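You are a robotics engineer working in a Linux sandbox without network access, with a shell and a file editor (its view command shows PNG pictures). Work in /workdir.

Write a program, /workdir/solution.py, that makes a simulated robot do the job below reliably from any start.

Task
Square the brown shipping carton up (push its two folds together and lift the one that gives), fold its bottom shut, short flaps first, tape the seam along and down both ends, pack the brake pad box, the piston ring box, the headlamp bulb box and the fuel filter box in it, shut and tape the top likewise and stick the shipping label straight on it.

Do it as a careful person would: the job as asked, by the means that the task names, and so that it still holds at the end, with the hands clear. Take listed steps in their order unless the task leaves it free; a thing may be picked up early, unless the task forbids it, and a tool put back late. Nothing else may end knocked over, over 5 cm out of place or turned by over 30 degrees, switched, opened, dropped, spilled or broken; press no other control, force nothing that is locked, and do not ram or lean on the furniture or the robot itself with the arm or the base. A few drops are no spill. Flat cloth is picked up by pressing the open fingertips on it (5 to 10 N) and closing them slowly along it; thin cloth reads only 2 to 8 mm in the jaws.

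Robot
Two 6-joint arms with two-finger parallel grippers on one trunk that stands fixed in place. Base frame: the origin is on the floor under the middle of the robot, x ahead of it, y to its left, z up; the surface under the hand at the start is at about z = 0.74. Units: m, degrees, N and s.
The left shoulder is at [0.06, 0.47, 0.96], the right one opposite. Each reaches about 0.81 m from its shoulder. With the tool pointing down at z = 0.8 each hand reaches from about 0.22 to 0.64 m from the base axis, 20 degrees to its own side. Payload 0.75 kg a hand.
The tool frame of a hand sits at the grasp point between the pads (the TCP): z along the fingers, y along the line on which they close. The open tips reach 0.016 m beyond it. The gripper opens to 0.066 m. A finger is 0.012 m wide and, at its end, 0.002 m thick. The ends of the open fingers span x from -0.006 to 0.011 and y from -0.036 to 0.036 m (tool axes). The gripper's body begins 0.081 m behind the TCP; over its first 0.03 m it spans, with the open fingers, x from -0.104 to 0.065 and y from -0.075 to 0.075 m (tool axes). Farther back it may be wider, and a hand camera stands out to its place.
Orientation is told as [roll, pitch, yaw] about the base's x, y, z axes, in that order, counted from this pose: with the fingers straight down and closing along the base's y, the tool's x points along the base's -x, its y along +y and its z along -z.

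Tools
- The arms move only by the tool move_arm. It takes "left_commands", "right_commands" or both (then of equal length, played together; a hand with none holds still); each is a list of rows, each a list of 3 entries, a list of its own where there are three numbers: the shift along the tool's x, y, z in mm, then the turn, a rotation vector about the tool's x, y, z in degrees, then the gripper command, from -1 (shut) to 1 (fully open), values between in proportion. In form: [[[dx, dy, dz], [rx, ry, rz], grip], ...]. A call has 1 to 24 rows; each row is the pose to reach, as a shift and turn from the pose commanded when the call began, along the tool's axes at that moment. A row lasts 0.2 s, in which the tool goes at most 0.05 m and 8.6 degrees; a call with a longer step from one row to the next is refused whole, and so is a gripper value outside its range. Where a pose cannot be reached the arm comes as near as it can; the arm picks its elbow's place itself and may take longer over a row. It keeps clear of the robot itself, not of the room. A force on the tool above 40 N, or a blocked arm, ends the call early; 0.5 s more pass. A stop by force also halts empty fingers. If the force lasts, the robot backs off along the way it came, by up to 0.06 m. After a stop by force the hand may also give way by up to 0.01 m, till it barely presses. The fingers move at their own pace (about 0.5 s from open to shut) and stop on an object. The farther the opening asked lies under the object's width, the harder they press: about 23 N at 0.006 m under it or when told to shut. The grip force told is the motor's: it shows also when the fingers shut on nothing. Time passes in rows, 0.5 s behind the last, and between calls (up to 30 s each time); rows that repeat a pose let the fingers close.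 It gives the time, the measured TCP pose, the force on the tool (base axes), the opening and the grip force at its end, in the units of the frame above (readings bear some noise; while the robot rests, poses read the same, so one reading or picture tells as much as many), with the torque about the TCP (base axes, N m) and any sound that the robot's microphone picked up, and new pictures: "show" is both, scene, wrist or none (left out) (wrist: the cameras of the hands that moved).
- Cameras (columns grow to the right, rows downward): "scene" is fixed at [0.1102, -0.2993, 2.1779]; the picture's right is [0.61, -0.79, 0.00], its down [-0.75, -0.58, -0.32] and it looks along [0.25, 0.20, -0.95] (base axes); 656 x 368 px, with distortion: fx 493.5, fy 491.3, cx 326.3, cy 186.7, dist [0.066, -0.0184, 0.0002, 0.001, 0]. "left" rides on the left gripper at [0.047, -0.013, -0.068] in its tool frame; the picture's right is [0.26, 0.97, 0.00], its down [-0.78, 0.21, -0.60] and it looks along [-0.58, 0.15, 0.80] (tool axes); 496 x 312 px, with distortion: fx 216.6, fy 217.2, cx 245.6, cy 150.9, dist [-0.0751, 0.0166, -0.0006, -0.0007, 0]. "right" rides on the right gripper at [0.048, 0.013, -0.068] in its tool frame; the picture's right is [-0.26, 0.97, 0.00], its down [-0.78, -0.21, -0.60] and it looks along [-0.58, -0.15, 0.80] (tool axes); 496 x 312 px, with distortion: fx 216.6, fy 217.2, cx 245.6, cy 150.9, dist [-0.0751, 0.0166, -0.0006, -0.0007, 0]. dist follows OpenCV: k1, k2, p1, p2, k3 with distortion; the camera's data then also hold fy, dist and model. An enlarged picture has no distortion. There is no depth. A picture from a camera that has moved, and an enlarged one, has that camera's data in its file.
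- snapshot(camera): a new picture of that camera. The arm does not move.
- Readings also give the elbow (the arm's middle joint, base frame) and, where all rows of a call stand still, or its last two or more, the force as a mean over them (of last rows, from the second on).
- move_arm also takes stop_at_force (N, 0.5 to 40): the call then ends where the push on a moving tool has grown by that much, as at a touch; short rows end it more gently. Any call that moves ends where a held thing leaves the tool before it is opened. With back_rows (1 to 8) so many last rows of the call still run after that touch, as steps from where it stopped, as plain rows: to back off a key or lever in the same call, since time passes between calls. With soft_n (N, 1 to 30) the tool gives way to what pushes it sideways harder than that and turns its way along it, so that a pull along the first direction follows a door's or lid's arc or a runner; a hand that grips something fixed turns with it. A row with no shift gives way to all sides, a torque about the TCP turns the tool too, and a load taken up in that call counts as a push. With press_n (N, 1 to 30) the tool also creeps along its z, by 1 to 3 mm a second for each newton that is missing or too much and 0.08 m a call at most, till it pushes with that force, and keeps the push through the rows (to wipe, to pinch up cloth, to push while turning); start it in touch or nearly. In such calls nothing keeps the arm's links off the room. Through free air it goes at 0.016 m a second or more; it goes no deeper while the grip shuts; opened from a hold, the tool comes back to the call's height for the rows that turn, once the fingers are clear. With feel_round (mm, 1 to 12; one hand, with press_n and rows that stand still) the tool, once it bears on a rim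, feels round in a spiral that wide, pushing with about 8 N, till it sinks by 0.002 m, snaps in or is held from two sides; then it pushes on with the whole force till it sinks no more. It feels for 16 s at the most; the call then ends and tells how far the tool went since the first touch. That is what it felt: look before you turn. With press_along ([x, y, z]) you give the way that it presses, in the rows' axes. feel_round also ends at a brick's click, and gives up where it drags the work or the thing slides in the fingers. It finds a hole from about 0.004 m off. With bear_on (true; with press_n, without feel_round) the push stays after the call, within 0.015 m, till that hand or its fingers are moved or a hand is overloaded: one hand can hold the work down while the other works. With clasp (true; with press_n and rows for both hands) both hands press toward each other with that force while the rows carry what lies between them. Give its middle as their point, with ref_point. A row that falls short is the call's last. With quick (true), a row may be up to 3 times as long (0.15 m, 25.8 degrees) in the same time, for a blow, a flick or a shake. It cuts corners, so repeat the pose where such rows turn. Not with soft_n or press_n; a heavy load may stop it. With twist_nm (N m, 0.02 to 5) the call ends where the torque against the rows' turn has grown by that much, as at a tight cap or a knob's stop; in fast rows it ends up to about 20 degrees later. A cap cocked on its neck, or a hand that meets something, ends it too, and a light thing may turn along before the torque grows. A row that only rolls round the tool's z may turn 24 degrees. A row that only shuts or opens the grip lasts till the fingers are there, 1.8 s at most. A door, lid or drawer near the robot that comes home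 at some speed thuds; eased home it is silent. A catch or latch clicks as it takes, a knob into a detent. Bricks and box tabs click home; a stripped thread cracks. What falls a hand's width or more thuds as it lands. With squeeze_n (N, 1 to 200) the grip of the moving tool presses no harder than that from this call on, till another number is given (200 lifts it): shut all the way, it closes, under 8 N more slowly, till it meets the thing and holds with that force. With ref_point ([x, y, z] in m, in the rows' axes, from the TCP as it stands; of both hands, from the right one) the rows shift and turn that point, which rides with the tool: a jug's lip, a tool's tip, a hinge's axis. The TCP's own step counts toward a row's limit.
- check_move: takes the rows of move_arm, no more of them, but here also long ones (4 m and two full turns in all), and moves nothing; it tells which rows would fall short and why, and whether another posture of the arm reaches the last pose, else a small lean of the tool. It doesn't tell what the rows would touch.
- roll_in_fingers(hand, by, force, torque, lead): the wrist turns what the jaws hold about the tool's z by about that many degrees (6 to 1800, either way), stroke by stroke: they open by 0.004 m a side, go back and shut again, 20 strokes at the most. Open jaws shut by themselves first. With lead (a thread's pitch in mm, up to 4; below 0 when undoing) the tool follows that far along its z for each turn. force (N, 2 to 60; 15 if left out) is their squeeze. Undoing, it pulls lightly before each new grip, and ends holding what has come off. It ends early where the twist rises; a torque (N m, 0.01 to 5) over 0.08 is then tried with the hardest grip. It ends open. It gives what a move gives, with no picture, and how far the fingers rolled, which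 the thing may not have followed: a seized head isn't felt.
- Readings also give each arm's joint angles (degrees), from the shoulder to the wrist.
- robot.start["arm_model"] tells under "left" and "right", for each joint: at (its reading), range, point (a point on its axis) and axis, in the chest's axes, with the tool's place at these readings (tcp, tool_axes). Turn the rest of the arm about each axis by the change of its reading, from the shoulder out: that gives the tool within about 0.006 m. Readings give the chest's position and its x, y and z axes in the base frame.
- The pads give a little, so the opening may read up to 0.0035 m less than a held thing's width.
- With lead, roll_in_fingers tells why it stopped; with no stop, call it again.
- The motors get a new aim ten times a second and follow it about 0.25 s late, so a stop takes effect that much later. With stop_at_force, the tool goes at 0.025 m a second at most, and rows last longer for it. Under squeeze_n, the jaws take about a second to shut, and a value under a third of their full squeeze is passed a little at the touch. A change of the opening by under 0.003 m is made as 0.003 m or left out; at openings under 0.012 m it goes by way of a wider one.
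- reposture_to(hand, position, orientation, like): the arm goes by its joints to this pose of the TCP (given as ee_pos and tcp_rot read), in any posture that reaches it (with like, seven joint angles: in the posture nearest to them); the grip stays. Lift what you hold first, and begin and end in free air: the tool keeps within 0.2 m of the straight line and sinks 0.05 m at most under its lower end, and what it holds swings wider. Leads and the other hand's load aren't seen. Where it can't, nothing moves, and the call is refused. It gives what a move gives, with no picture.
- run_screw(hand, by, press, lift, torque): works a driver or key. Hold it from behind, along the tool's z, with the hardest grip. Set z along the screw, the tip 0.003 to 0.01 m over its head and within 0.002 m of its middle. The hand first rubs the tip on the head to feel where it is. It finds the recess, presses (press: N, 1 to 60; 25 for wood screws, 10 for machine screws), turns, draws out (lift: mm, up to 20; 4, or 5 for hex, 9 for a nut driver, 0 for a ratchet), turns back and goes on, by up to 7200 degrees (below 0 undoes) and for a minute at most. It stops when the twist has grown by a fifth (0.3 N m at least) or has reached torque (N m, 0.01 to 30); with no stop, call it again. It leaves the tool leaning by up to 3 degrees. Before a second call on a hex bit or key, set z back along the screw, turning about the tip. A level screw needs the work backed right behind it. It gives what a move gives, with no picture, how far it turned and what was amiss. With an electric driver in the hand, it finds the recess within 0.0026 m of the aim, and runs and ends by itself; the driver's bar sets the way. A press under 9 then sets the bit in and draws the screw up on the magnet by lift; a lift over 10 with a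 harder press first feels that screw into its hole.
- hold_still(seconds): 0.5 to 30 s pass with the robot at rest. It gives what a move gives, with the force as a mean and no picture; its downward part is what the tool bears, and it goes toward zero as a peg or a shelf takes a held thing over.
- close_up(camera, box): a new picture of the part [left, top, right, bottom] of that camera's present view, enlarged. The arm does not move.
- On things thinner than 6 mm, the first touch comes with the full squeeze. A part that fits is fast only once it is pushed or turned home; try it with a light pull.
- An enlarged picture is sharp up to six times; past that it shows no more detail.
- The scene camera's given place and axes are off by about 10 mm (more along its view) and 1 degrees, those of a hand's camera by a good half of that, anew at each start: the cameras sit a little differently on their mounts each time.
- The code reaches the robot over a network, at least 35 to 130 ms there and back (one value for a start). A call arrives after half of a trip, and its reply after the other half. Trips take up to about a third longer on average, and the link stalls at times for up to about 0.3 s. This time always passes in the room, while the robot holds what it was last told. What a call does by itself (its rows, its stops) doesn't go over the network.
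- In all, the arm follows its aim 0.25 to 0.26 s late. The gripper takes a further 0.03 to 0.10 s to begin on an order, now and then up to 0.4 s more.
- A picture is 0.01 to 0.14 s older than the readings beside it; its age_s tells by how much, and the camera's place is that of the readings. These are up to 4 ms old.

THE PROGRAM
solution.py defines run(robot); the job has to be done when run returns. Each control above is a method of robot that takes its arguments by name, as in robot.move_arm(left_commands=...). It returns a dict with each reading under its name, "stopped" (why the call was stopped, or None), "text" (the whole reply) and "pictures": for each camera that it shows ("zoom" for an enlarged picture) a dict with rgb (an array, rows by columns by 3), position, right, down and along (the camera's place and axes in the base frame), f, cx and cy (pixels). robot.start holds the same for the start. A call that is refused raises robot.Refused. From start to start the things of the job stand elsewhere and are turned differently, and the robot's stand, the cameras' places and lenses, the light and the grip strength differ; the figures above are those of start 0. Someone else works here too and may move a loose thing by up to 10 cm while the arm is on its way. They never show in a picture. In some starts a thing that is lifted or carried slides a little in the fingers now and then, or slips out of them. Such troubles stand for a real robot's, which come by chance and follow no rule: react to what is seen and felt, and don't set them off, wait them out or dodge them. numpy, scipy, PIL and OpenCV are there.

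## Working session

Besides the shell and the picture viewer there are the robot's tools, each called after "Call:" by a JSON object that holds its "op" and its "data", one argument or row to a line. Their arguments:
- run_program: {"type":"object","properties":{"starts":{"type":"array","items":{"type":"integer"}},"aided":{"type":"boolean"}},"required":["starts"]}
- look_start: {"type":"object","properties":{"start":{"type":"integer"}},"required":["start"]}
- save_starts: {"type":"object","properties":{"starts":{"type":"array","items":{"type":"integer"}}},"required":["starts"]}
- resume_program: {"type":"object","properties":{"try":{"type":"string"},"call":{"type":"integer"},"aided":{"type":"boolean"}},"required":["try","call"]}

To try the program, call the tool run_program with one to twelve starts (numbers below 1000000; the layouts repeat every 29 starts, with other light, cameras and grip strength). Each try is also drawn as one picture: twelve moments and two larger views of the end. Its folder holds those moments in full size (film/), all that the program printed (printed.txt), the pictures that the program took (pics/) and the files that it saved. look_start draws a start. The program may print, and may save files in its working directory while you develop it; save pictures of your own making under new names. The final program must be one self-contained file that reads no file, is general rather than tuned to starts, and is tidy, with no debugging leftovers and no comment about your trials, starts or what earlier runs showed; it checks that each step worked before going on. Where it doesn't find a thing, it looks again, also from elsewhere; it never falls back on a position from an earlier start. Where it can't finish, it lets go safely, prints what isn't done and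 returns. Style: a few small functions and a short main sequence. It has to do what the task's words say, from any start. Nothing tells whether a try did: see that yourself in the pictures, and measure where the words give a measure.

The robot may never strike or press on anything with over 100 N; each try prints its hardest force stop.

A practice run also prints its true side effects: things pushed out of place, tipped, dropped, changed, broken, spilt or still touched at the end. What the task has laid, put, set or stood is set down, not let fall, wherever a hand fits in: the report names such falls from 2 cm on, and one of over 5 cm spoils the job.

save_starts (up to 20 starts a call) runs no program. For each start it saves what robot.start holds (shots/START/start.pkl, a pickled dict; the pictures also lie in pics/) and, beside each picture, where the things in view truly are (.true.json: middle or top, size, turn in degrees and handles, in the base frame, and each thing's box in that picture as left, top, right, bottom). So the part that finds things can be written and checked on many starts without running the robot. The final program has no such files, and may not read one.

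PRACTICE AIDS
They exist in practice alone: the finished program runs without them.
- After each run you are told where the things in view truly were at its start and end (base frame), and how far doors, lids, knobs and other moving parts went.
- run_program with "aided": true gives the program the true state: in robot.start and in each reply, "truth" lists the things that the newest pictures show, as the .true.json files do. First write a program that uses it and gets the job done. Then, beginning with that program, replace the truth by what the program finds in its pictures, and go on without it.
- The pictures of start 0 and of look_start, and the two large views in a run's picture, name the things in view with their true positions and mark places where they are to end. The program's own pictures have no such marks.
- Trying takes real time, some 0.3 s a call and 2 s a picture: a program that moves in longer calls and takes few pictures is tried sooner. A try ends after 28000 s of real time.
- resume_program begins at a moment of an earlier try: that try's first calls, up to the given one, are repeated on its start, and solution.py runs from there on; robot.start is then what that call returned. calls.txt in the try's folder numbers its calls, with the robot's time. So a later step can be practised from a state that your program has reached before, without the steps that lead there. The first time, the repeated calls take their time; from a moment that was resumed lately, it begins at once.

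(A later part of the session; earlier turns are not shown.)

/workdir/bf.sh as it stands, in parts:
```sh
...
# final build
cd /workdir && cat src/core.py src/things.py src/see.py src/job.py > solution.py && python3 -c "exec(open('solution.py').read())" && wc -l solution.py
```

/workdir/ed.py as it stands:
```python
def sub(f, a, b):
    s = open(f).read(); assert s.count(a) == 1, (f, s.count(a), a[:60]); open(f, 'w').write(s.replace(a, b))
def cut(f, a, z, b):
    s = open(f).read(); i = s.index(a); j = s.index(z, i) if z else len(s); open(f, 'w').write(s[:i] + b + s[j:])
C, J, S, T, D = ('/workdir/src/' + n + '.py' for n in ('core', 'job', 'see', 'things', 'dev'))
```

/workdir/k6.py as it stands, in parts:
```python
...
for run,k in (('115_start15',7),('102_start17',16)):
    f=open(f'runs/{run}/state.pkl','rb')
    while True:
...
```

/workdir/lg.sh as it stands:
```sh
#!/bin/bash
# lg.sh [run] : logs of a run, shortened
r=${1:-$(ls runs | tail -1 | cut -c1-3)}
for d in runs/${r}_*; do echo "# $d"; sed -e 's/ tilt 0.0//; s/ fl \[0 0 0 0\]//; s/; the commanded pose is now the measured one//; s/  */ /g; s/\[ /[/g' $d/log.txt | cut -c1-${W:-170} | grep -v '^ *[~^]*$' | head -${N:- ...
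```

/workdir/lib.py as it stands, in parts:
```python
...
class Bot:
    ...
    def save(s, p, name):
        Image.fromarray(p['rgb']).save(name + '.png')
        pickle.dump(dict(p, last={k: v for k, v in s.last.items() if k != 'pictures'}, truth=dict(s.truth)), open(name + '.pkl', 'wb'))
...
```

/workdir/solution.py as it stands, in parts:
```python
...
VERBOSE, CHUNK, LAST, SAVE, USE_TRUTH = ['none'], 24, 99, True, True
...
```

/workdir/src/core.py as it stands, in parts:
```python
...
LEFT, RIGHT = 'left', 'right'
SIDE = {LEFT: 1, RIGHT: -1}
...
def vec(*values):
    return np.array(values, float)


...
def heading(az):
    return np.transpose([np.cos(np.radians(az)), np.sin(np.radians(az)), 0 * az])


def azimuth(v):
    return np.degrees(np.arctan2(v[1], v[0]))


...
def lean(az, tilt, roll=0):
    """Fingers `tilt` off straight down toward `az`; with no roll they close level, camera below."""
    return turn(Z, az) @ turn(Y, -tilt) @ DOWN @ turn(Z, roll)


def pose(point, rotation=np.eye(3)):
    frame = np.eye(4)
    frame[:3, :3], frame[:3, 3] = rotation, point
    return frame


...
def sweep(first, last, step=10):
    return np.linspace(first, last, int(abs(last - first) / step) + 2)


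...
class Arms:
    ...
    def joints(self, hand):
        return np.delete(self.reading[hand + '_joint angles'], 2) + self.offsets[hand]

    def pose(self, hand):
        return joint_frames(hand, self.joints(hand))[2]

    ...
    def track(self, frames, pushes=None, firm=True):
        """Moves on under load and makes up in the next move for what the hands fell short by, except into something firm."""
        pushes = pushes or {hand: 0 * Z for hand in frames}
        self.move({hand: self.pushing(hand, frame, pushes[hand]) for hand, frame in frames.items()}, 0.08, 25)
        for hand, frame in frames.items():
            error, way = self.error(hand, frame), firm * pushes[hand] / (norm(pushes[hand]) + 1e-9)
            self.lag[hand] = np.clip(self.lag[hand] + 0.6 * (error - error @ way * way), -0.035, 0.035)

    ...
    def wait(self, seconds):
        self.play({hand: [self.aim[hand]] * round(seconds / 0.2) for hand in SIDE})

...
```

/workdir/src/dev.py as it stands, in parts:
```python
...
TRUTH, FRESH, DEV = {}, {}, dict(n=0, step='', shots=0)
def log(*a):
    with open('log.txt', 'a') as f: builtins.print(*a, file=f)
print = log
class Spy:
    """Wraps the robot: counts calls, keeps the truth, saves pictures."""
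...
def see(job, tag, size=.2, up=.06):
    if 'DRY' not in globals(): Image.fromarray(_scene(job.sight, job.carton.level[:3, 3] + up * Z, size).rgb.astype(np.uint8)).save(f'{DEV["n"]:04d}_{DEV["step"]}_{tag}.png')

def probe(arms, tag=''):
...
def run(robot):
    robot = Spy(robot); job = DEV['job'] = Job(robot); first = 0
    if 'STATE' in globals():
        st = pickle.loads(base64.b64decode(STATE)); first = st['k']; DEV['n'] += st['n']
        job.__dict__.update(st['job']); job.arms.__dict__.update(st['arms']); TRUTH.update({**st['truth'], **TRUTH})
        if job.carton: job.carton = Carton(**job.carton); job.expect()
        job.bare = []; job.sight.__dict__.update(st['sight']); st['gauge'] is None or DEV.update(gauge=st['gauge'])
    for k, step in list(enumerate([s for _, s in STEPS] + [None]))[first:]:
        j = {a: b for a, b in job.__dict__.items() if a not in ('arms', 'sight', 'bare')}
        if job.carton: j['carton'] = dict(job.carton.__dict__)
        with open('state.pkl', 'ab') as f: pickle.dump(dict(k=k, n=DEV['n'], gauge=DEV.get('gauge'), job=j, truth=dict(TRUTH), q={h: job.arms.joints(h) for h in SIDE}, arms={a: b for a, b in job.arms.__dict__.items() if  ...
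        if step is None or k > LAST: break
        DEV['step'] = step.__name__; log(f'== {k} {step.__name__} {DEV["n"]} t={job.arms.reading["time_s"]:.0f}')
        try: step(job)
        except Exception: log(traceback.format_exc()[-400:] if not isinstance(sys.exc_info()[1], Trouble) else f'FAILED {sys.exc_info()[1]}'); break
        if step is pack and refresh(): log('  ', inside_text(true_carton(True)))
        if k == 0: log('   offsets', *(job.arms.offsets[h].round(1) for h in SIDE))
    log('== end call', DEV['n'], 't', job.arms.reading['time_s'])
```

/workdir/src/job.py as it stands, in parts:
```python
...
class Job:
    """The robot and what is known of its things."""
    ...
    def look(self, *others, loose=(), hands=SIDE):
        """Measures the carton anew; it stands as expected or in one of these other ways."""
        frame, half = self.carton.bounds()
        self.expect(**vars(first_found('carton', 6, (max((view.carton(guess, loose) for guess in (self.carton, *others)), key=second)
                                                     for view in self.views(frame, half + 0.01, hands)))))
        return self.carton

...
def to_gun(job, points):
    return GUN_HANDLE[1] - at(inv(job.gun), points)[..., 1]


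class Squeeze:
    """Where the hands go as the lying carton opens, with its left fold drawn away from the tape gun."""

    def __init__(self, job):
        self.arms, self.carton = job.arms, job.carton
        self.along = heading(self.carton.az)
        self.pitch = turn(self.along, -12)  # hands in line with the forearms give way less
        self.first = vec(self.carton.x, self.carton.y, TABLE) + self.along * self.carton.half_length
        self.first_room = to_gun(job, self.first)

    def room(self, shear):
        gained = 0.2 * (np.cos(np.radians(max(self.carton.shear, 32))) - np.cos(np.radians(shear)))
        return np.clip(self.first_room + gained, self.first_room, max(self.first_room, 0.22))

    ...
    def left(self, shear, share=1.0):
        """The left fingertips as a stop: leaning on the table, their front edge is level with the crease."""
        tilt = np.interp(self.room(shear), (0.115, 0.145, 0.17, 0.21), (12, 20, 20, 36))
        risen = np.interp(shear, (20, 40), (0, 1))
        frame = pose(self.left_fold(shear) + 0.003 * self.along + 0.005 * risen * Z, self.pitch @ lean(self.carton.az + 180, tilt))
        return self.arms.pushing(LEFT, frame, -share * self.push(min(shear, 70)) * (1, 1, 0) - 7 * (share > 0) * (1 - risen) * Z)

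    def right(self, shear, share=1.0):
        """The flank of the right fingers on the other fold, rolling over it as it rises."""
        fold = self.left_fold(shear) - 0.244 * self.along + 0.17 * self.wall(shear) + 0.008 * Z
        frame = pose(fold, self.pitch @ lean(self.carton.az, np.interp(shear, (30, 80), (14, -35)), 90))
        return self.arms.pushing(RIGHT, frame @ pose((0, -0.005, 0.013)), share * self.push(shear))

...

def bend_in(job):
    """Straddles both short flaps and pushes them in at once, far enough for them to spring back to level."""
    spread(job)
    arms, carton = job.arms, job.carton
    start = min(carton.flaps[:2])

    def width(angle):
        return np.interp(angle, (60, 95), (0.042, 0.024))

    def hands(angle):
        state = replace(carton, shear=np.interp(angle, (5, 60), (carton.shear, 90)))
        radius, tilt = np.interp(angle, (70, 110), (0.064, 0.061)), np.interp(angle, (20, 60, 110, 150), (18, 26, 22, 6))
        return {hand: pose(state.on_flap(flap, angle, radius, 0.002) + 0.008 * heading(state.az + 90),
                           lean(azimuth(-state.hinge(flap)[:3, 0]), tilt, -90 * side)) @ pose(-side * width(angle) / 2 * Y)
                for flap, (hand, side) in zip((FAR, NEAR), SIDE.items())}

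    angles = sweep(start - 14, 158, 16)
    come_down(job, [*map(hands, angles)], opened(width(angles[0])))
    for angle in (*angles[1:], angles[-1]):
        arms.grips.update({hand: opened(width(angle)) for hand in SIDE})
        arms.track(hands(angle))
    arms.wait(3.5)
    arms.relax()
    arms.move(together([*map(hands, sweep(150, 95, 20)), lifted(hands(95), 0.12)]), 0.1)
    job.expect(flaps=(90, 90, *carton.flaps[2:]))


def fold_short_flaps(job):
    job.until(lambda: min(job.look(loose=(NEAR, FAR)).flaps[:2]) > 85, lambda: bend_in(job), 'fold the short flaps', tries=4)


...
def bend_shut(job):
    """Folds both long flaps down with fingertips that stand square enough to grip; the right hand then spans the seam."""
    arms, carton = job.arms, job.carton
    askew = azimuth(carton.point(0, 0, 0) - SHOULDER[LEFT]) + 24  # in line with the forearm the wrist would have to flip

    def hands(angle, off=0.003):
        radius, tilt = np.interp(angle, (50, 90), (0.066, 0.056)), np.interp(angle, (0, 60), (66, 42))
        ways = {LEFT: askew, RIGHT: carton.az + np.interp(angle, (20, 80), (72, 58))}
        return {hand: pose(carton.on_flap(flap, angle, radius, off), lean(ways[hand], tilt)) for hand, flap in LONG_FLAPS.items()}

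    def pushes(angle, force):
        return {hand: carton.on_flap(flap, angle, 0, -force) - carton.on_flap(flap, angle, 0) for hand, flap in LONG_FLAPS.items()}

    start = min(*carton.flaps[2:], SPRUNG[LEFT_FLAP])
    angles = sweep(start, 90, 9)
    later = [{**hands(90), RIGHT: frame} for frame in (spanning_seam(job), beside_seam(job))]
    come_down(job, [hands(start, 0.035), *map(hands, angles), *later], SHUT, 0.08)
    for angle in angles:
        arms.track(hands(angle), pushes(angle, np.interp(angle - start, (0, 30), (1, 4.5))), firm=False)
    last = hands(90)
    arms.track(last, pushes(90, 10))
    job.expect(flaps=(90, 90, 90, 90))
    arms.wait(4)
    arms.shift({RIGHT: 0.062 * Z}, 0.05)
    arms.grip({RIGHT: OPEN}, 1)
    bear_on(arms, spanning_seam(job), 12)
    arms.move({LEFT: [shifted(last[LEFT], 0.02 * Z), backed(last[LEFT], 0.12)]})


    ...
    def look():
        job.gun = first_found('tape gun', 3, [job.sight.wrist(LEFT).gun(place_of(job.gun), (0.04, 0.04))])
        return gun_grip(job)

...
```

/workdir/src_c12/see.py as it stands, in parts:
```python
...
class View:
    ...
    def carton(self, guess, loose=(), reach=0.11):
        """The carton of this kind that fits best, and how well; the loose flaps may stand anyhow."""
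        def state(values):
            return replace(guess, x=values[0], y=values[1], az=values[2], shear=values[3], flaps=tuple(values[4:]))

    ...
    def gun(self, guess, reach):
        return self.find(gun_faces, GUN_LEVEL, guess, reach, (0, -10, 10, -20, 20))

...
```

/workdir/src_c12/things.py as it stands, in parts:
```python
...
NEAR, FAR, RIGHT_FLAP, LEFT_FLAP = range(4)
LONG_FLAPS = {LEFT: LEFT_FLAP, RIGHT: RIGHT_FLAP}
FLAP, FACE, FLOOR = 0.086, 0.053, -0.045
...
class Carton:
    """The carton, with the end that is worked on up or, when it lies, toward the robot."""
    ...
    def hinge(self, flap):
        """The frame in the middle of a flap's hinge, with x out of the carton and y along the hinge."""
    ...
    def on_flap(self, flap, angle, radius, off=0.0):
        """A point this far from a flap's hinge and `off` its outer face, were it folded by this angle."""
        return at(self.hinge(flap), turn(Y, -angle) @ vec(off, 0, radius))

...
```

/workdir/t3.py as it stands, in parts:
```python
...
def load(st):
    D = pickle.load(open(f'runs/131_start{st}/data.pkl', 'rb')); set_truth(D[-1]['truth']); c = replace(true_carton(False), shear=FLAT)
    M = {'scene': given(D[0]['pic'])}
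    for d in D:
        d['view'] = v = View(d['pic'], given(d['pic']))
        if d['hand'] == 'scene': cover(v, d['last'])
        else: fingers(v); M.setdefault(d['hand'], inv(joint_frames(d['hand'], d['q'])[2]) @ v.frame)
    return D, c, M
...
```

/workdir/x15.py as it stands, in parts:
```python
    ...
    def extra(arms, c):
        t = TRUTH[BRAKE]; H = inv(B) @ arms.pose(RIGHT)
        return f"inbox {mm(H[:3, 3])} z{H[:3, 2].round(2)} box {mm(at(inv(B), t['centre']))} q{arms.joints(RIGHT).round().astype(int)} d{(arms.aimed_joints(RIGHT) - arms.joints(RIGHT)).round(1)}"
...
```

View /workdir/v/a.png

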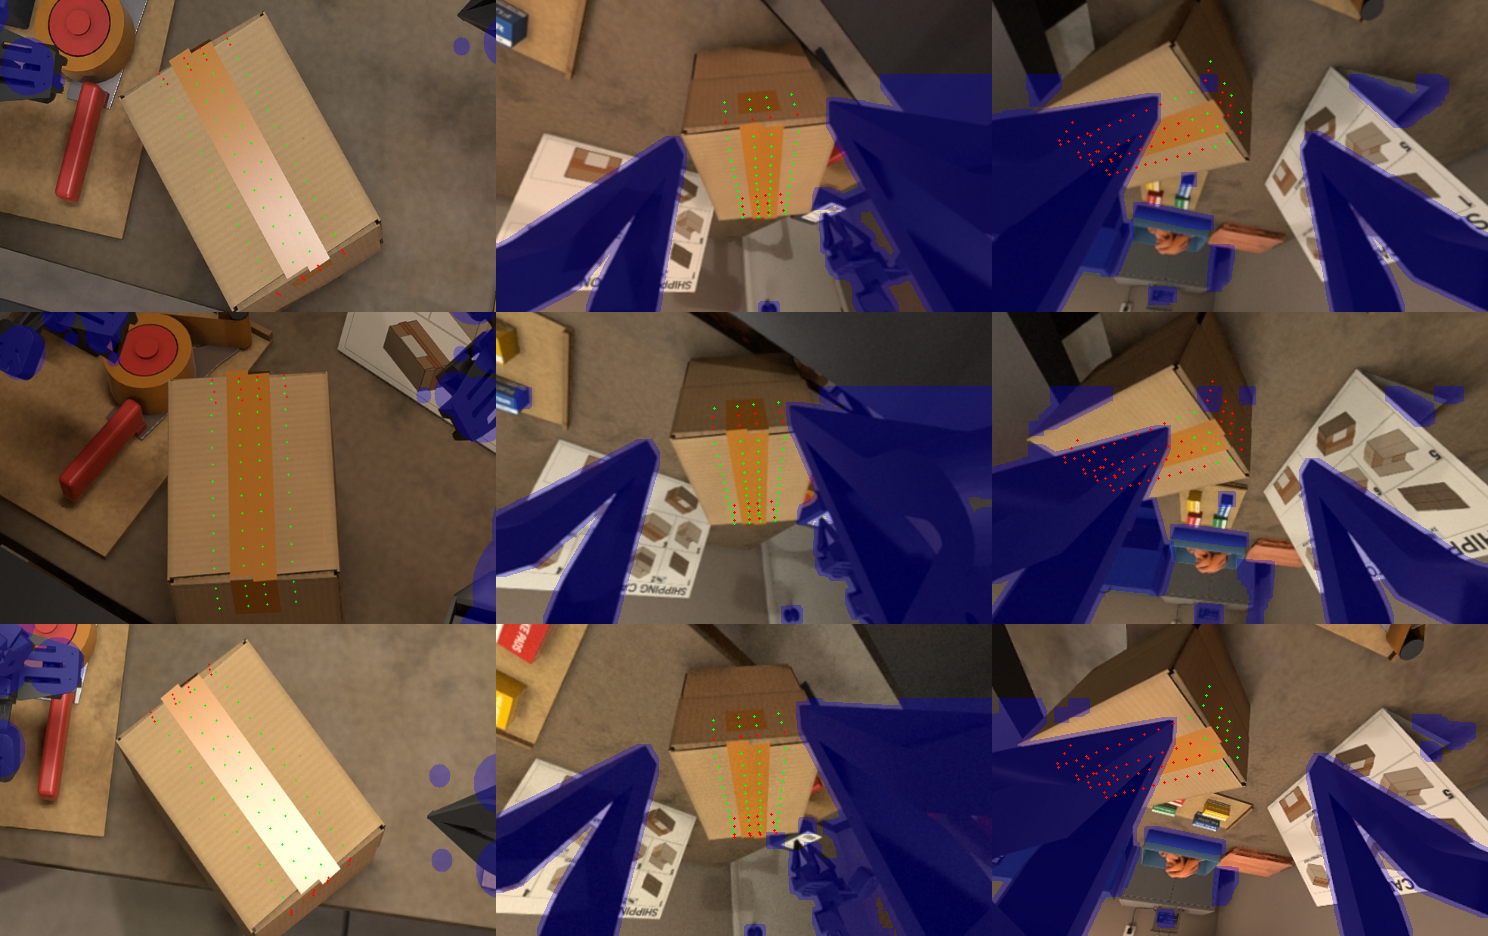

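```bash
cd /workdir && cat > b.py <<'EOF'
#!/usr/bin/env python3
"""Builds solution.py for development: b.py [-r RUN:START:STEP[:LAST],...] [-l LAST] [-v step,step] [-c CHUNK] [-s] [-x extra.py]"""
import argparse, glob, pickle, base64, os
a = argparse.ArgumentParser(); a.add_argument('-r'); a.add_argument('-l', type=int, default=99); a.add_argument('-v', default='none'); a.add_argument('-c', type=int, default=24)
a.add_argument('-s', action='store_true'); a.add_argument('-p', action='store_true'); a.add_argument('-x'); a.add_argument('-o', default='solution.py'); a = a.parse_args()
R = lambda f: open('/workdir/src/' + f).read() if os.path.exists('/workdir/src/' + f) else ''
head = f'\nVERBOSE, CHUNK, LAST, SAVE, USE_TRUTH = {a.v.split(",")!r}, {a.c}, {a.l}, {a.s}, {not a.p}\n'
if a.r:
    states = []
    for spec in a.r.split(','):
        n, st, k, *last = spec.split(':'); d = glob.glob(f"/workdir/runs/{int(n):03d}_start{st}")[0]; f = open(d + '/state.pkl', 'rb'); got = None
        while True:
            try: s = pickle.load(f)
            except EOFError: break
            if s['k'] == int(k): got = s
        got['last'] = int(last[0]) if last else int(k); states.append(got); print('resume', os.path.basename(d), 'call', got['n'])
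    head += 'STATE = ' + repr(base64.b64encode(pickle.dumps(states))) + '\n'
open('/workdir/' + a.o, 'w').write(R('core.py') + R('things.py') + R('see.py') + R('job.py') + head + R('dev.py') + (open(a.x).read() if a.x else ''))
EOF
python3 - <<'EOF'
from ed import *
sub(D, "st = pickle.loads(base64.b64decode(STATE)); first = st['k']; DEV['n'] += st['n']", "st = min(pickle.loads(base64.b64decode(STATE)), key=lambda s: sum(norm(s['q'][h] - s['arms']['offsets'][h] - job.arms.joints(h)) for h in SIDE)); first = st['k']; DEV['n'] += st['n']; globals()['LAST'] = st['last']")
sub(J, "self.first_room = to_gun(job, self.first)\n", "self.first_room = to_gun(job, self.first)\n        self.last_room = max(self.first_room, 0.22, to_gun(job, vec(0.42, 0.09, 0)))\n")
sub(J, "np.clip(self.first_room + gained, self.first_room, max(self.first_room, 0.22))", "np.clip(self.first_room + gained, self.first_room, self.last_room)")
sub(J, '"""Where the hands go as the lying carton opens, with its left fold drawn away from the tape gun."""', '"""Where the hands go as the lying carton opens, with its left fold drawn away from the tape gun and toward the right arm."""')
EOF
./b.py -r 139:34:1,139:56:1,139:28:4,139:44:4,139:25:5 -v square_up,fold_short_flaps,lay_tape -s
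```

```text
resume 139_start34 call 69
resume 139_start56 call 62
resume 139_start28 call 167
resume 139_start44 call 167
resume 139_start25 call 171
```

Call:
{"op": "resume_program", "data": {
  "try": "139_start28",
  "call": 167,
  "aided": true
}}

```text
start 28: the program ran to its end; ended at 467 s after 63 calls; force stops 0; side effects: spares carton right bottom is still touched; picture: runs/140_start28/film.png
truly, at the start (base frame, m): brake pad box middle [0.443, -0.271, 0.764], turned 13.0 degrees; brown shipping carton inside top [0.452, 0.163, 0.828], turned -98.0 degrees; piston ring box middle [0.472, -0.367, 0.76], turned 20.0 degrees; headlamp bulb box middle [0.587, -0.227, 0.769], turned 18.0 degrees; fuel filter box middle [0.616, -0.323, 0.768], turned 15.0 degrees; shipping label middle [0.605, 0.556, 0.824], turned -95.0 degrees; brown shipping carton front bottom flap middle [0.403, 0.171, 0.742], turned to 0.0 degrees (shut 90.0, open 0.0); brown shipping carton left bottom flap middle [0.412, 0.205, 0.749], turned to 0.0 degrees (shut 90.0, open 0.0); brown shipping carton back bottom flap middle [0.378, 0.003, 0.752], turned to 0.0 degrees (shut 90.0, open 0.0); brown shipping carton left wall middle [0.501, 0.192, 0.749], turned to 2.0 degrees (shut 90.0, open 0.0); brown shipping carton back wall middle [0.471, -0.011, 0.752], turned to 178.0 degrees (shut 90.0, open 0.0); brown shipping carton left top flap middle [0.59, 0.178, 0.749], turned to 0.0 degrees (shut 90.0, open 0.0); brown shipping carton front top flap middle [0.589, 0.143, 0.742], turned to 0.0 degrees (shut 90.0, open 0.0); brown shipping carton back top flap middle [0.564, -0.025, 0.752], turned to 0.0 degrees (shut 90.0, open 0.0); red tape gun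 middle [0.532, 0.415, 0.778], turned -5.0 degrees
truly, at the end (base frame, m): brown shipping carton middle [0.456, -0.157, 1.037], turned -34.0 degrees; brake pad box middle [0.443, -0.271, 0.764], turned 13.0 degrees; brown shipping carton inside top [0.426, -0.071, 1.07], turned -34.0 degrees; piston ring box middle [0.472, -0.367, 0.76], turned 20.0 degrees; fuel filter box middle [0.616, -0.323, 0.768], turned 15.0 degrees; shipping label middle [0.605, 0.556, 0.824], turned -95.0 degrees; brown shipping carton right bottom flap middle [0.446, -0.088, 1.148], turned to 81.3 degrees (shut 90.0, open 0.0); brown shipping carton front bottom flap middle [0.37, -0.17, 1.065], turned to -24.3 degrees (shut 90.0, open 0.0); brown shipping carton back bottom flap middle [0.399, 0.031, 1.112], turned to -23.3 degrees (shut 90.0, open 0.0); brown shipping carton right wall middle [0.51, -0.102, 1.168], turned to 87.7 degrees (shut 90.0, open 0.0); brown shipping carton left bottom flap middle [0.401, -0.055, 1.0], turned to 94.5 degrees (shut 90.0, open 0.0); brown shipping carton back wall middle [0.481, 0.01, 1.077], turned to 92.3 degrees (shut 90.0, open 0.0); brown shipping carton left wall middle [0.427, -0.046, 0.945], turned to 87.7 degrees (shut 90.0, open 0.0); brown shipping carton right top flap middle [0.594, -0.107, 1.135], turned to 0.0 degrees (shut 90.0, open 0.0); brown shipping carton front top flap middle [0.543, -0.162, 1.003], turned to 1.2 degrees (shut 90.0, open 0.0); brown shipping carton back top flap middle [0.568, 0.004, 1.043], turned to 0.5 degrees (shut 90.0, open 0.0)
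truly, parts that move: brown shipping carton front bottom flap turns from 90 (shut) to 0 (open) degrees: 0 at the start, -46.5 to 0.2 on the way, -24.3 at the end; brown shipping carton left bottom flap turns from 90 (shut) to 0 (open) degrees: 0 at the start, 0 to 159 on the way, 94.5 at the end; brown shipping carton back bottom flap turns from 90 (shut) to 0 (open) degrees: 0 at the start, -44.7 to 0 on the way, -23.3 at the end; brown shipping carton left wall turns from 90 (shut) to 0 (open) degrees: 2 at the start, 2 to 134.1 on the way, 87.7 at the end; brown shipping carton back wall turns from 90 (shut) to 0 (open) degrees: 178 at the start, 45.9 to 178 on the way, 92.3 at the end; brown shipping carton left top flap turns from 90 (shut) to 0 (open) degrees: 0 at the start, 0 to 0 on the way, 0 at the end; brown shipping carton front top flap turns from 90 (shut) to 0 (open) degrees: 0 at the start, -0.8 to 1.2 on the way, 1.2 at the end; brown shipping carton back top flap turns from 90 (shut) to 0 (open) degrees: 0 at the start, 0 to 2.2 on the way, 0.5 at the end
```

Call:
{"op": "resume_program", "data": {
  "try": "139_start44",
  "call": 167,
  "aided": true
}}

```text
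start 44: the program ran to its end; ended at 422 s after 52 calls; force stops 0; side effects: none; picture: runs/141_start44/film.png
truly, at the start (base frame, m): brake pad box middle [0.449, -0.461, 0.764], turned -91.0 degrees; brown shipping carton inside top [0.301, -0.066, 0.828], turned -87.0 degrees; piston ring box middle [0.349, -0.467, 0.76], turned -84.0 degrees; headlamp bulb box middle [0.458, -0.611, 0.769], turned -86.0 degrees; fuel filter box middle [0.358, -0.617, 0.768], turned -89.0 degrees; shipping label middle [0.468, 0.368, 0.824], turned -87.0 degrees; brown shipping carton left wall middle [0.344, -0.029, 0.749], turned to 2.0 degrees (shut 90.0, open 0.0); brown shipping carton left top flap middle [0.434, -0.025, 0.749], turned to 0.0 degrees (shut 90.0, open 0.0); brown shipping carton left bottom flap middle [0.254, -0.033, 0.749], turned to 0.0 degrees (shut 90.0, open 0.0); brown shipping carton front top flap middle [0.439, -0.06, 0.742], turned to 0.0 degrees (shut 90.0, open 0.0); brown shipping carton front bottom flap middle [0.252, -0.069, 0.742], turned to 0.0 degrees (shut 90.0, open 0.0); brown shipping carton right bottom flap middle [0.266, -0.273, 0.745], turned to -0.0 degrees (shut 90.0, open 0.0); brown shipping carton back bottom flap middle [0.26, -0.238, 0.752], turned to 0.0 degrees (shut 90.0, open 0.0); red tape gun middle [0.415, 0.218, 0.778], turned 3.0 degrees; brown shipping carton back wall middle [0.354, -0.234, 0.752], turned to 178.0 degrees (shut 90.0, open 0.0); spares board middle [0.404, -0.549, 0.75], turned -177.0 degrees
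truly, at the end (base frame, m): brown shipping carton middle [0.287, 0.029, 0.876], turned -143.0 degrees; brake pad box middle [0.449, -0.461, 0.764], turned -91.0 degrees; brown shipping carton inside top [0.338, -0.04, 0.921], turned -143.0 degrees; piston ring box middle [0.349, -0.467, 0.76], turned -84.0 degrees; headlamp bulb box middle [0.458, -0.611, 0.769], turned -86.0 degrees; fuel filter box middle [0.358, -0.617, 0.768], turned -89.0 degrees; shipping label middle [0.468, 0.368, 0.824], turned -87.0 degrees; brown shipping carton back bottom flap middle [0.398, -0.125, 0.967], turned to -22.7 degrees (shut 90.0, open 0.0); brown shipping carton front bottom flap middle [0.276, 0.043, 0.967], turned to -23.8 degrees (shut 90.0, open 0.0); brown shipping carton right bottom flap middle [0.274, -0.089, 0.924], turned to 89.6 degrees (shut 90.0, open 0.0); brown shipping carton back wall middle [0.388, -0.112, 0.876], turned to 91.0 degrees (shut 90.0, open 0.0); brown shipping carton right wall middle [0.239, -0.114, 0.876], turned to 89.0 degrees (shut 90.0, open 0.0); brown shipping carton left bottom flap middle [0.4, 0.006, 0.922], turned to 91.7 degrees (shut 90.0, open 0.0)
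truly, parts that move: brown shipping carton left wall turns from 90 (shut) to 0 (open) degrees: 2 at the start, 2 to 135 on the way, 89 at the end; brown shipping carton left top flap turns from 90 (shut) to 0 (open) degrees: 0 at the start, 0 to 0 on the way, 0 at the end; brown shipping carton left bottom flap turns from 90 (shut) to 0 (open) degrees: 0 at the start, 0 to 153.9 on the way, 91.7 at the end; brown shipping carton front top flap turns from 90 (shut) to 0 (open) degrees: 0 at the start, -1.2 to 0.6 on the way, 0.3 at the end; brown shipping carton front bottom flap turns from 90 (shut) to 0 (open) degrees: 0 at the start, -45.7 to 0.2 on the way, -23.8 at the end; brown shipping carton right bottom flap turns from 90 (shut) to 0 (open) degrees: -0 at the start, -6.2 to 150.3 on the way, 89.6 at the end; brown shipping carton back bottom flap turns from 90 (shut) to 0 (open) degrees: 0 at the start, -43.6 to 0.2 on the way, -22.7 at the end; brown shipping carton back wall turns from 90 (shut) to 0 (open) degrees: 178 at the start, 45 to 178 on the way, 91 at the end
```

```bash
cd /workdir; N=26 ./lg.sh 140; N=26 ./lg.sh 141
```

```text
# runs/140_start28
== 4 fold_short_flaps 171 t=396
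 173 (0.411,0.062) az 49 sh 91 fl [1 -1 -24 -27] m 63 
 177 L [20 217 312] F[1 -3 2] g42 R [-158 -105 474] F[5 -3 8] g42 (0.415,0.060) az 50 sh 91 fl [-1 0 -23 -24] 
 183 reached L [119 14 159] F[-3 10 -5] g42 R [-120 13 161] F[6 1 3] g42 
 187 reached L [119 13 113] F[2 -6 3] g42 R [-122 12 114] F[6 1 2] g42 
 189 L [102 11 108] F[2 -13 3] g42 R [-107 13 121] F[-8 -1 -3] g42 (0.415,0.060) az 50 sh 91 fl [1 1 -23 -24] 
 191 L [98 11 107] F[5 -15 3] g43 R [-90 15 119] F[-12 -1 1] g43 (0.416,0.061) az 50 sh 91 fl [15 6 -23 -24] 
 193 L [89 11 109] F[8 -14 3] g43 R [-72 16 111] F[-11 -1 1] g43 (0.415,0.059) az 50 sh 91 tilt 0.8 z 0.877 fl [34 14 -23 -24] 
 195 L [71 11 99] F[8 -14 4] g43 R [-48 15 104] F[-2 1 4] g43 (0.410,0.054) az 49 sh 90 fl [53 38 -23 -24] 
 197 L [59 11 87] F[7 -13 4] g41 R [-35 15 89] F[-2 0 5] g40 (0.408,0.051) az 50 sh 90 fl [68 59 -23 -24] 
 199 L [53 12 72] F[5 -11 5] g32 R [-26 12 69] F[-1 1 4] g32 (0.403,0.045) az 50 sh 89 fl [82 76 -23 -24] 
 201 L [51 15 53] F[-1 -10 4] g24 R [-22 11 52] F[3 1 6] g24 (0.400,0.041) az 50 sh 88 fl [89 94 -23 -24] 
 203 L [58 15 44] F[-4 -3 5] g23 R [-23 10 32] F[6 0 5] g23 (0.398,0.037) az 50 sh 88 fl [102 105 -23 -24] 
 205 L [80 13 21] F[-3 -3 10] g23 R [-30 11 11] F[-2 0 0] g23 (0.395,0.033) az 51 sh 88 fl [115 141 -23 -24] 
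 207 L [82 11 9] F[-5 -4 11] g23 R [-56 13 -1] F[-6 -1 2] g24 (0.405,0.044) az 50 sh 89 tilt 6.0 z 0.888 fl [140 153 -23 -24] 
 209 L [83 10 2] F[-9 -4 18] g22 R [-66 13 -5] F[9 0 5] g23 (0.406,0.045) az 50 sh 89 tilt 6.7 z 0.889 fl [159 157 -23 -24] 
 211 R [-68 13 -9] F[14 0 7] g23 (0.406,0.045) az 50 sh 89 tilt 6.3 z 0.888 fl [162 158 -23 -24] 
 213 (0.406,0.045) az 50 sh 89 tilt 6.3 z 0.888 fl [162 159 -23 -24] 
 215 L [145 2 222] F[0 10 -4] g24 R [48 7 221] F[-11 -1 -6] g24 (0.350,-0.013) az 53 sh 88 lying tilt 31.5 z 0.958 fl [67 94 -23 -24] 
 220 L [375 159 303] F[1 -2 0] g24 R [34 -12 497] F[4 0 2] g66 (0.336,-0.177) az 48 sh 88 tilt 44.9 z 1.234 fl [54 94 -23 -24] 
 223 R [56 52 297] F[-1 -1 0] g66 (0.356,-0.069) az 103 sh 88 lying tilt 23.0 z 1.059 fl [81 94 -23 -24] 
 226 (0.356,-0.069) az 104 sh 88 lying tilt 23.4 z 1.058 fl [81 94 -23 -24] 
 229 R [59 53 291] F[-1 -5 4] g66 (0.468,-0.074) az 146 sh 88 lying tilt 21.0 z 1.057 fl [81 94 -23 -24] 
 230 carton NOT FOUND [-6, -4, -1]
FAILED the carton was not found
== end call 230 t 466.8
# runs/141_start44
== 4 fold_short_flaps 171 t=365
 173 (0.343,-0.039) az 38 sh 93 fl [1 0 -23 -24] m 62 
 177 L [22 180 263] F[1 -2 -1] g42 R [-25 -243 153] F[1 0 1] g42 (0.341,-0.040) az 37 sh 93 fl [-1 1 -23 -24] 
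 184 reached L [121 9 163] F[1 -4 4] g42 R [-117 6 160] F[2 1 3] g42 
 187 reached L [121 11 117] F[-2 12 -4] g42 R [-118 6 119] F[1 1 2] g42 
 189 L [106 9 119] F[0 5 -1] g42 R [-103 6 114] F[-5 -3 -2] g42 (0.341,-0.040) az 37 sh 93 fl [0 1 -23 -24] 
 191 L [98 7 115] F[4 -5 4] g43 R [-89 7 112] F[-10 -3 -1] g43 (0.342,-0.038) az 36 sh 93 fl [12 8 -23 -24] 
 193 L [85 6 110] F[6 -9 8] g43 R [-74 8 108] F[-10 -5 0] g44 (0.342,-0.037) az 36 sh 93 fl [27 23 -23 -24] 
 195 L [68 5 102] F[5 7 0] g44 R [-55 9 105] F[-3 1 4] g43 (0.341,-0.036) az 36 sh 93 fl [45 43 -23 -24] 
 197 L [53 6 89] F[6 -4 5] g40 R [-40 7 89] F[-3 1 5] g40 (0.338,-0.040) az 36 sh 92 fl [63 63 -23 -24] 
 199 L [40 8 68] F[1 10 1] g33 R [-33 5 71] F[-1 2 6] g32 (0.336,-0.043) az 37 sh 90 fl [79 84 -23 -24] 
 201 L [38 10 52] F[0 -3 4] g24 R [-36 1 50] F[3 2 6] g23 (0.336,-0.044) az 37 sh 90 fl [93 94 -23 -24] 
 203 L [41 11 33] F[-3 -2 5] g24 R [-40 0 33] F[3 2 5] g23 (0.335,-0.044) az 37 sh 89 fl [108 108 -23 -24] 
 205 L [58 10 11] F[-3 -1 4] g24 R [-55 2 10] F[-3 -2 0] g23 (0.336,-0.044) az 36 sh 90 fl [130 130 -23 -24] 
 207 L [75 8 -1] F[-2 -5 5] g23 R [-64 2 -1] F[-2 -2 0] g23 (0.336,-0.043) az 36 sh 90 fl [141 147 -23 -24] 
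 209 L [78 8 -4] F[-6 -8 11] g23 R [-73 2 -7] F[3 -2 0] g23 (0.336,-0.043) az 36 sh 90 fl [150 150 -23 -24] 
 211 (0.336,-0.043) az 36 sh 90 fl [150 152 -23 -24] 
 213 (0.336,-0.043) az 36 sh 90 fl [150 154 -23 -24] 
 215 L [54 6 158] F[0 -1 -3] g24 R [-41 5 158] F[1 0 -3] g24 (0.337,-0.041) az 37 sh 89 fl [90 92 -23 -24] 
 219 (0.339,-0.039) az 37 sh 89 fl [89 95 -24 -24] m 51 
== end call 219 t 417.6
```

```bash
cd /workdir && sed -n '168,192p' runs/139_start44/calls.txt | cut -c1-170; ls runs/139_start44/film runs/139_start44/*fold_short*; sed -n '143,157p' runs/136_start13/calls.txt | cut -c1-120
```

```text
168 363.9 s close_up
169 368.7 s snapshot
170 369.0 s close_up
171 374.4 s snapshot
172 375.2 s move_arm
173 378.6 s move_arm
174 384.0 s move_arm
175 385.0 s move_arm
176 385.8 s move_arm
177 385.8 s close_up
178 389.2 s move_arm
179 390.1 s move_arm
180 391.1 s move_arm
181 392.0 s move_arm
182 393.0 s move_arm
183 394.0 s move_arm
184 395.1 s move_arm
185 396.8 s move_arm
186 397.9 s move_arm
187 400.8 s move_arm
188 402.9 s move_arm
189 408.3 s move_arm
190 409.6 s move_arm
191 411.5 s move_arm
192 416.9 s move_arm
runs/139_start44/0168_fold_short_flaps_scene.pkl
runs/139_start44/0170_fold_short_flaps_scene.pkl
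runs/139_start44/0177_fold_short_flaps_scene.pkl
runs/139_start44/0198_fold_short_flaps_scene.pkl
runs/139_start44/0202_fold_short_flaps_right.pkl
runs/139_start44/0206_fold_short_flaps_right.pkl

runs/139_start44/film:
00_0s.png
01_19s.png
02_45s.png
03_72s.png
04_102s.png
05_144s.png
06_180s.png
07_223s.png
08_269s.png
09_320s.png
10_374s.png
11_443s.png
143 334.6 s move_arm
144 338.3 s move_arm
145 343.8 s move_arm
146 344.8 s move_arm
147 345.6 s move_arm
148 345.7 s close_up
149 350.2 s move_arm
150 351.3 s move_arm
151 352.3 s move_arm
152 353.3 s move_arm
153 354.3 s move_arm
154 355.3 s move_arm
155 356.5 s move_arm
156 357.7 s move_arm
157 360.9 s move_arm
```

```bash
cd /workdir && cat > null.py <<'EOF'

def run(robot):
    robot = Spy(robot); job = DEV['job'] = Job(robot)
    st = pickle.loads(base64.b64decode(STATE))[0]
    job.__dict__.update(st['job']); job.arms.offsets = st['arms']['offsets']; job.carton = Carton(**job.carton); job.sight.__dict__.update(st['sight']); TRUTH.update({**st['truth'], **TRUTH})
    probe(job.arms); log(*(job.arms.joints(h).round() for h in SIDE)); see(job, 'now', .25, .1)
    for h in SIDE: Image.fromarray(robot.snapshot(camera=h)['pictures'][h]['rgb']).save(h + '.png')
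EOF
./b.py -r 139:44:4 -x null.py
```

```text
resume 139_start44 call 167
```

Call:
{"op": "resume_program", "data": {
  "try": "139_start44",
  "call": 183,
  "aided": true
}}

```text
start 44: the program ran to its end; ended at 396 s after 8 calls; force stops 0; side effects: spares carton right is still touched; spares carton left bottom is still touched; spares carton right top is still touched; picture: runs/142_start44/film.png
truly, at the start (base frame, m): brake pad box middle [0.449, -0.461, 0.764], turned -91.0 degrees; brown shipping carton inside top [0.301, -0.066, 0.828], turned -87.0 degrees; piston ring box middle [0.349, -0.467, 0.76], turned -84.0 degrees; headlamp bulb box middle [0.458, -0.611, 0.769], turned -86.0 degrees; fuel filter box middle [0.358, -0.617, 0.768], turned -89.0 degrees; shipping label middle [0.468, 0.368, 0.824], turned -87.0 degrees; brown shipping carton left wall middle [0.344, -0.029, 0.749], turned to 2.0 degrees (shut 90.0, open 0.0); brown shipping carton left top flap middle [0.434, -0.025, 0.749], turned to 0.0 degrees (shut 90.0, open 0.0); brown shipping carton left bottom flap middle [0.254, -0.033, 0.749], turned to 0.0 degrees (shut 90.0, open 0.0); brown shipping carton front top flap middle [0.439, -0.06, 0.742], turned to 0.0 degrees (shut 90.0, open 0.0); brown shipping carton front bottom flap middle [0.252, -0.069, 0.742], turned to 0.0 degrees (shut 90.0, open 0.0); brown shipping carton right bottom flap middle [0.266, -0.273, 0.745], turned to -0.0 degrees (shut 90.0, open 0.0); brown shipping carton back bottom flap middle [0.26, -0.238, 0.752], turned to 0.0 degrees (shut 90.0, open 0.0); red tape gun middle [0.415, 0.218, 0.778], turned 3.0 degrees; brown shipping carton back wall middle [0.354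, -0.234, 0.752], turned to 178.0 degrees (shut 90.0, open 0.0); spares board middle [0.404, -0.549, 0.75], turned -177.0 degrees
truly, at the end (base frame, m): brown shipping carton middle [0.277, 0.015, 0.876], turned -147.0 degrees; brake pad box middle [0.449, -0.461, 0.764], turned -91.0 degrees; brown shipping carton inside top [0.324, -0.058, 0.921], turned -147.0 degrees; piston ring box middle [0.349, -0.467, 0.76], turned -84.0 degrees; headlamp bulb box middle [0.458, -0.611, 0.769], turned -86.0 degrees; fuel filter box middle [0.358, -0.617, 0.768], turned -89.0 degrees; shipping label middle [0.468, 0.368, 0.824], turned -87.0 degrees; brown shipping carton left bottom flap middle [0.374, -0.006, 0.966], turned to 8.7 degrees (shut 90.0, open 0.0); brown shipping carton front bottom flap middle [0.267, 0.029, 0.967], turned to -23.8 degrees (shut 90.0, open 0.0); brown shipping carton back bottom flap middle [0.289, -0.172, 0.967], turned to -22.7 degrees (shut 90.0, open 0.0); brown shipping carton left wall middle [0.381, -0.006, 0.876], turned to 57.1 degrees (shut 90.0, open 0.0); brown shipping carton right bottom flap middle [0.193, -0.137, 0.963], turned to 24.1 degrees (shut 90.0, open 0.0); brown shipping carton back wall middle [0.28, -0.158, 0.876], turned to 122.9 degrees (shut 90.0, open 0.0); brown shipping carton right wall middle [0.176, -0.138, 0.876], turned to 57.1 degrees (shut 90.0, open 0.0); brown shipping carton left top flap middle [0.381, -0.006, 0.787], turned to 0.0 degrees (shut 90.0, open 0.0); brown shipping carton front top flap middle [0.277, 0.015, 0.783], turned to -0.6 degrees (shut 90.0, open 0.0)
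truly, parts that move: brown shipping carton left wall turns from 90 (shut) to 0 (open) degrees: 2 at the start, 2 to 93.4 on the way, 57.1 at the end; brown shipping carton left top flap turns from 90 (shut) to 0 (open) degrees: 0 at the start, 0 to 0 on the way, 0 at the end; brown shipping carton left bottom flap turns from 90 (shut) to 0 (open) degrees: 0 at the start, 0 to 17 on the way, 8.7 at the end; brown shipping carton front top flap turns from 90 (shut) to 0 (open) degrees: 0 at the start, -0.6 to 0 on the way, -0.6 at the end; brown shipping carton front bottom flap turns from 90 (shut) to 0 (open) degrees: 0 at the start, -23.8 to 0 on the way, -23.8 at the end; brown shipping carton right bottom flap turns from 90 (shut) to 0 (open) degrees: -0 at the start, -0.9 to 48.9 on the way, 24.1 at the end; brown shipping carton back bottom flap turns from 90 (shut) to 0 (open) degrees: 0 at the start, -22.8 to 0 on the way, -22.7 at the end; brown shipping carton back wall turns from 90 (shut) to 0 (open) degrees: 178 at the start, 86.7 to 178 on the way, 122.9 at the end
```

```bash
cd /workdir && cat runs/142*/log.txt; python3 -c "
from PIL import Image; import glob
fs=sorted(glob.glob('runs/142*/*now.png'))+glob.glob('runs/142*/left.png')+glob.glob('runs/142*/right.png')
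im=Image.new('RGB',(1488,312))
for i,f in enumerate(fs): im.paste(Image.open(f).resize((496,312)),(496*i,0))
im.save('v/a.png')"
```

```text
  5  L [106   1  97] F[ 5 -6 11] g41 R [29 -7 88] F[1 0 3] g40 (0.279,-0.072) az 33 sh 57 fl [ 24   9 -23 -24]  
[48. 43. 41. 26. 91. -0.] [ 64.   9.  98. -15.  51. 122.]
```

View /workdir/v/a.png

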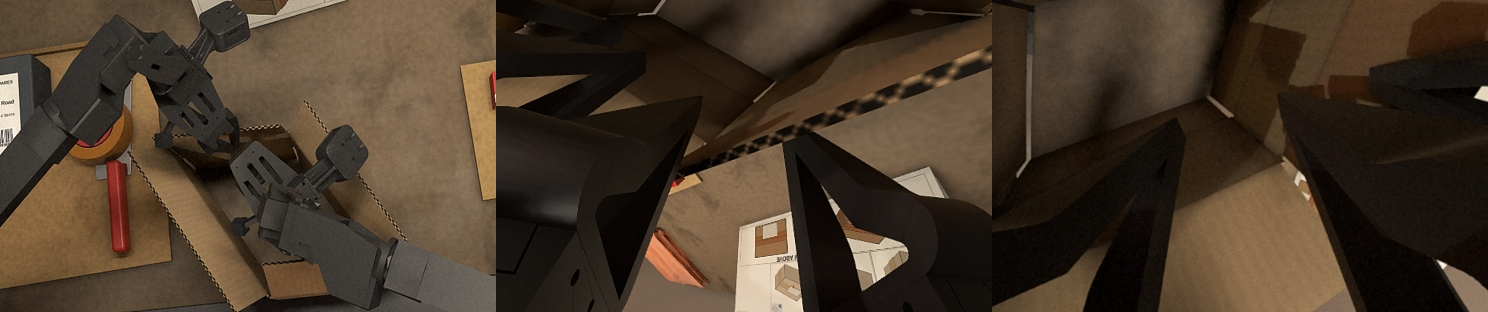

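```bash
cd /workdir && python3 - <<'EOF'
from ed import *
sub(J, "radius, tilt = np.interp(angle, (70, 110), (0.064, 0.061)), np.interp(angle, (20, 60, 110, 150), (18, 26, 22, 6))", "radius, tilt = np.interp(angle, (70, 130), (0.055, 0.06)), np.interp(angle, (20, 60, 110, 150), (18, 26, 22, 6))")
sub(J, "    angles = sweep(start - 14, 158, 16)\n", "    angles = sweep(start - 14, 156, 13)\n")
sub(J, "        arms.track(hands(angle))\n    arms.wait(3.5)", "        arms.track(hands(angle), folding(carton, SHORT_FLAPS, angle, np.interp(angle - start, (-5, 20), (0, 4.5))), firm=False)\n    arms.wait(3.5)")
sub(J, """        return {hand: pose(state.on_flap(flap, angle, radius, 0.002) + 0.008 * heading(state.az + 90),
                           lean(azimuth(-state.hinge(flap)[:3, 0]), tilt, -90 * side)) @ pose(-side * width(angle) / 2 * Y)
                for flap, (hand, side) in zip((FAR, NEAR), SIDE.items())}
""", """        return {hand: pose(state.on_flap(flap, angle, radius, 0.002) + 0.008 * heading(state.az + 90),
                           lean(azimuth(-state.hinge(flap)[:3, 0]), tilt, -90 * SIDE[hand])) @ pose(-SIDE[hand] * width(angle) / 2 * Y)
                for hand, flap in SHORT_FLAPS.items()}
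""")
sub(J, """    def pushes(angle, force):
        return {hand: carton.on_flap(flap, angle, 0, -force) - carton.on_flap(flap, angle, 0) for hand, flap in LONG_FLAPS.items()}

""", "")
sub(J, "pushes(angle, np.interp(angle - start, (0, 30), (1, 4.5)))", "folding(carton, LONG_FLAPS, angle, np.interp(angle - start, (0, 30), (1, 4.5)))")
sub(J, "arms.track(last, pushes(90, 10))", "arms.track(last, folding(carton, LONG_FLAPS, 90, 10))")
sub(J, "def bend_in(job):", '''def folding(carton, flaps, angle, force):
    """Each hand's force on its flap, square to it."""
    return {hand: carton.on_flap(flap, angle, 0, -force) - carton.on_flap(flap, angle, 0) for hand, flap in flaps.items()}


def bend_in(job):''')
sub(T, "LONG_FLAPS = {LEFT: LEFT_FLAP, RIGHT: RIGHT_FLAP}", "SHORT_FLAPS, LONG_FLAPS = {LEFT: FAR, RIGHT: NEAR}, {LEFT: LEFT_FLAP, RIGHT: RIGHT_FLAP}")
sub(J, "job.look(loose=(NEAR, FAR))", "job.look(loose=SHORT_FLAPS.values())")
EOF
./b.py -r 139:34:1,139:56:1,139:28:4,139:44:4,139:25:5 -v square_up,fold_short_flaps,lay_tape -s
```

```text
resume 139_start34 call 69
resume 139_start56 call 62
resume 139_start28 call 167
resume 139_start44 call 167
resume 139_start25 call 171
```

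Call:
{"op": "resume_program", "data": {
  "try": "139_start28",
  "call": 167,
  "aided": true
}}

```text
start 28: the program ran to its end; ended at 450 s after 58 calls; force stops 0; side effects: none; picture: runs/143_start28/film.png
truly, at the start (base frame, m): brake pad box middle [0.443, -0.271, 0.764], turned 13.0 degrees; brown shipping carton inside top [0.452, 0.163, 0.828], turned -98.0 degrees; piston ring box middle [0.472, -0.367, 0.76], turned 20.0 degrees; headlamp bulb box middle [0.587, -0.227, 0.769], turned 18.0 degrees; fuel filter box middle [0.616, -0.323, 0.768], turned 15.0 degrees; shipping label middle [0.605, 0.556, 0.824], turned -95.0 degrees; brown shipping carton front bottom flap middle [0.403, 0.171, 0.742], turned to 0.0 degrees (shut 90.0, open 0.0); brown shipping carton left bottom flap middle [0.412, 0.205, 0.749], turned to 0.0 degrees (shut 90.0, open 0.0); brown shipping carton back bottom flap middle [0.378, 0.003, 0.752], turned to 0.0 degrees (shut 90.0, open 0.0); brown shipping carton left wall middle [0.501, 0.192, 0.749], turned to 2.0 degrees (shut 90.0, open 0.0); brown shipping carton back wall middle [0.471, -0.011, 0.752], turned to 178.0 degrees (shut 90.0, open 0.0); brown shipping carton left top flap middle [0.59, 0.178, 0.749], turned to 0.0 degrees (shut 90.0, open 0.0); brown shipping carton front top flap middle [0.589, 0.143, 0.742], turned to 0.0 degrees (shut 90.0, open 0.0); brown shipping carton back top flap middle [0.564, -0.025, 0.752], turned to 0.0 degrees (shut 90.0, open 0.0); red tape gun middle [0.532, 0.415, 0.778], turned -5.0 degrees
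truly, at the end (base frame, m): brown shipping carton middle [0.346, 0.115, 0.876], turned -130.0 degrees; brake pad box middle [0.443, -0.271, 0.764], turned 13.0 degrees; brown shipping carton inside top [0.413, 0.059, 0.921], turned -130.0 degrees; piston ring box middle [0.472, -0.367, 0.76], turned 20.0 degrees; headlamp bulb box middle [0.587, -0.227, 0.769], turned 18.0 degrees; fuel filter box middle [0.616, -0.323, 0.768], turned 15.0 degrees; shipping label middle [0.605, 0.556, 0.824], turned -95.0 degrees; brown shipping carton front bottom flap middle [0.333, 0.126, 0.966], turned to -24.3 degrees (shut 90.0, open 0.0); brown shipping carton left bottom flap middle [0.461, 0.119, 0.922], turned to 91.3 degrees (shut 90.0, open 0.0)
truly, parts that move: brown shipping carton front bottom flap turns from 90 (shut) to 0 (open) degrees: 0 at the start, -24.4 to 0 on the way, -24.3 at the end; brown shipping carton left bottom flap turns from 90 (shut) to 0 (open) degrees: 0 at the start, 0 to 153.4 on the way, 91.3 at the end; brown shipping carton back bottom flap turns from 90 (shut) to 0 (open) degrees: 0 at the start, -23.4 to 0 on the way, -23.4 at the end; brown shipping carton left wall turns from 90 (shut) to 0 (open) degrees: 2 at the start, 2 to 91.2 on the way, 88.1 at the end; brown shipping carton back wall turns from 90 (shut) to 0 (open) degrees: 178 at the start, 88.8 to 178 on the way, 91.9 at the end; brown shipping carton left top flap turns from 90 (shut) to 0 (open) degrees: 0 at the start, 0 to 0 on the way, 0 at the end; brown shipping carton front top flap turns from 90 (shut) to 0 (open) degrees: 0 at the start, 0 to 0.8 on the way, 0.7 at the end; brown shipping carton back top flap turns from 90 (shut) to 0 (open) degrees: 0 at the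 start, 0 to 0 on the way, 0 at the end
```

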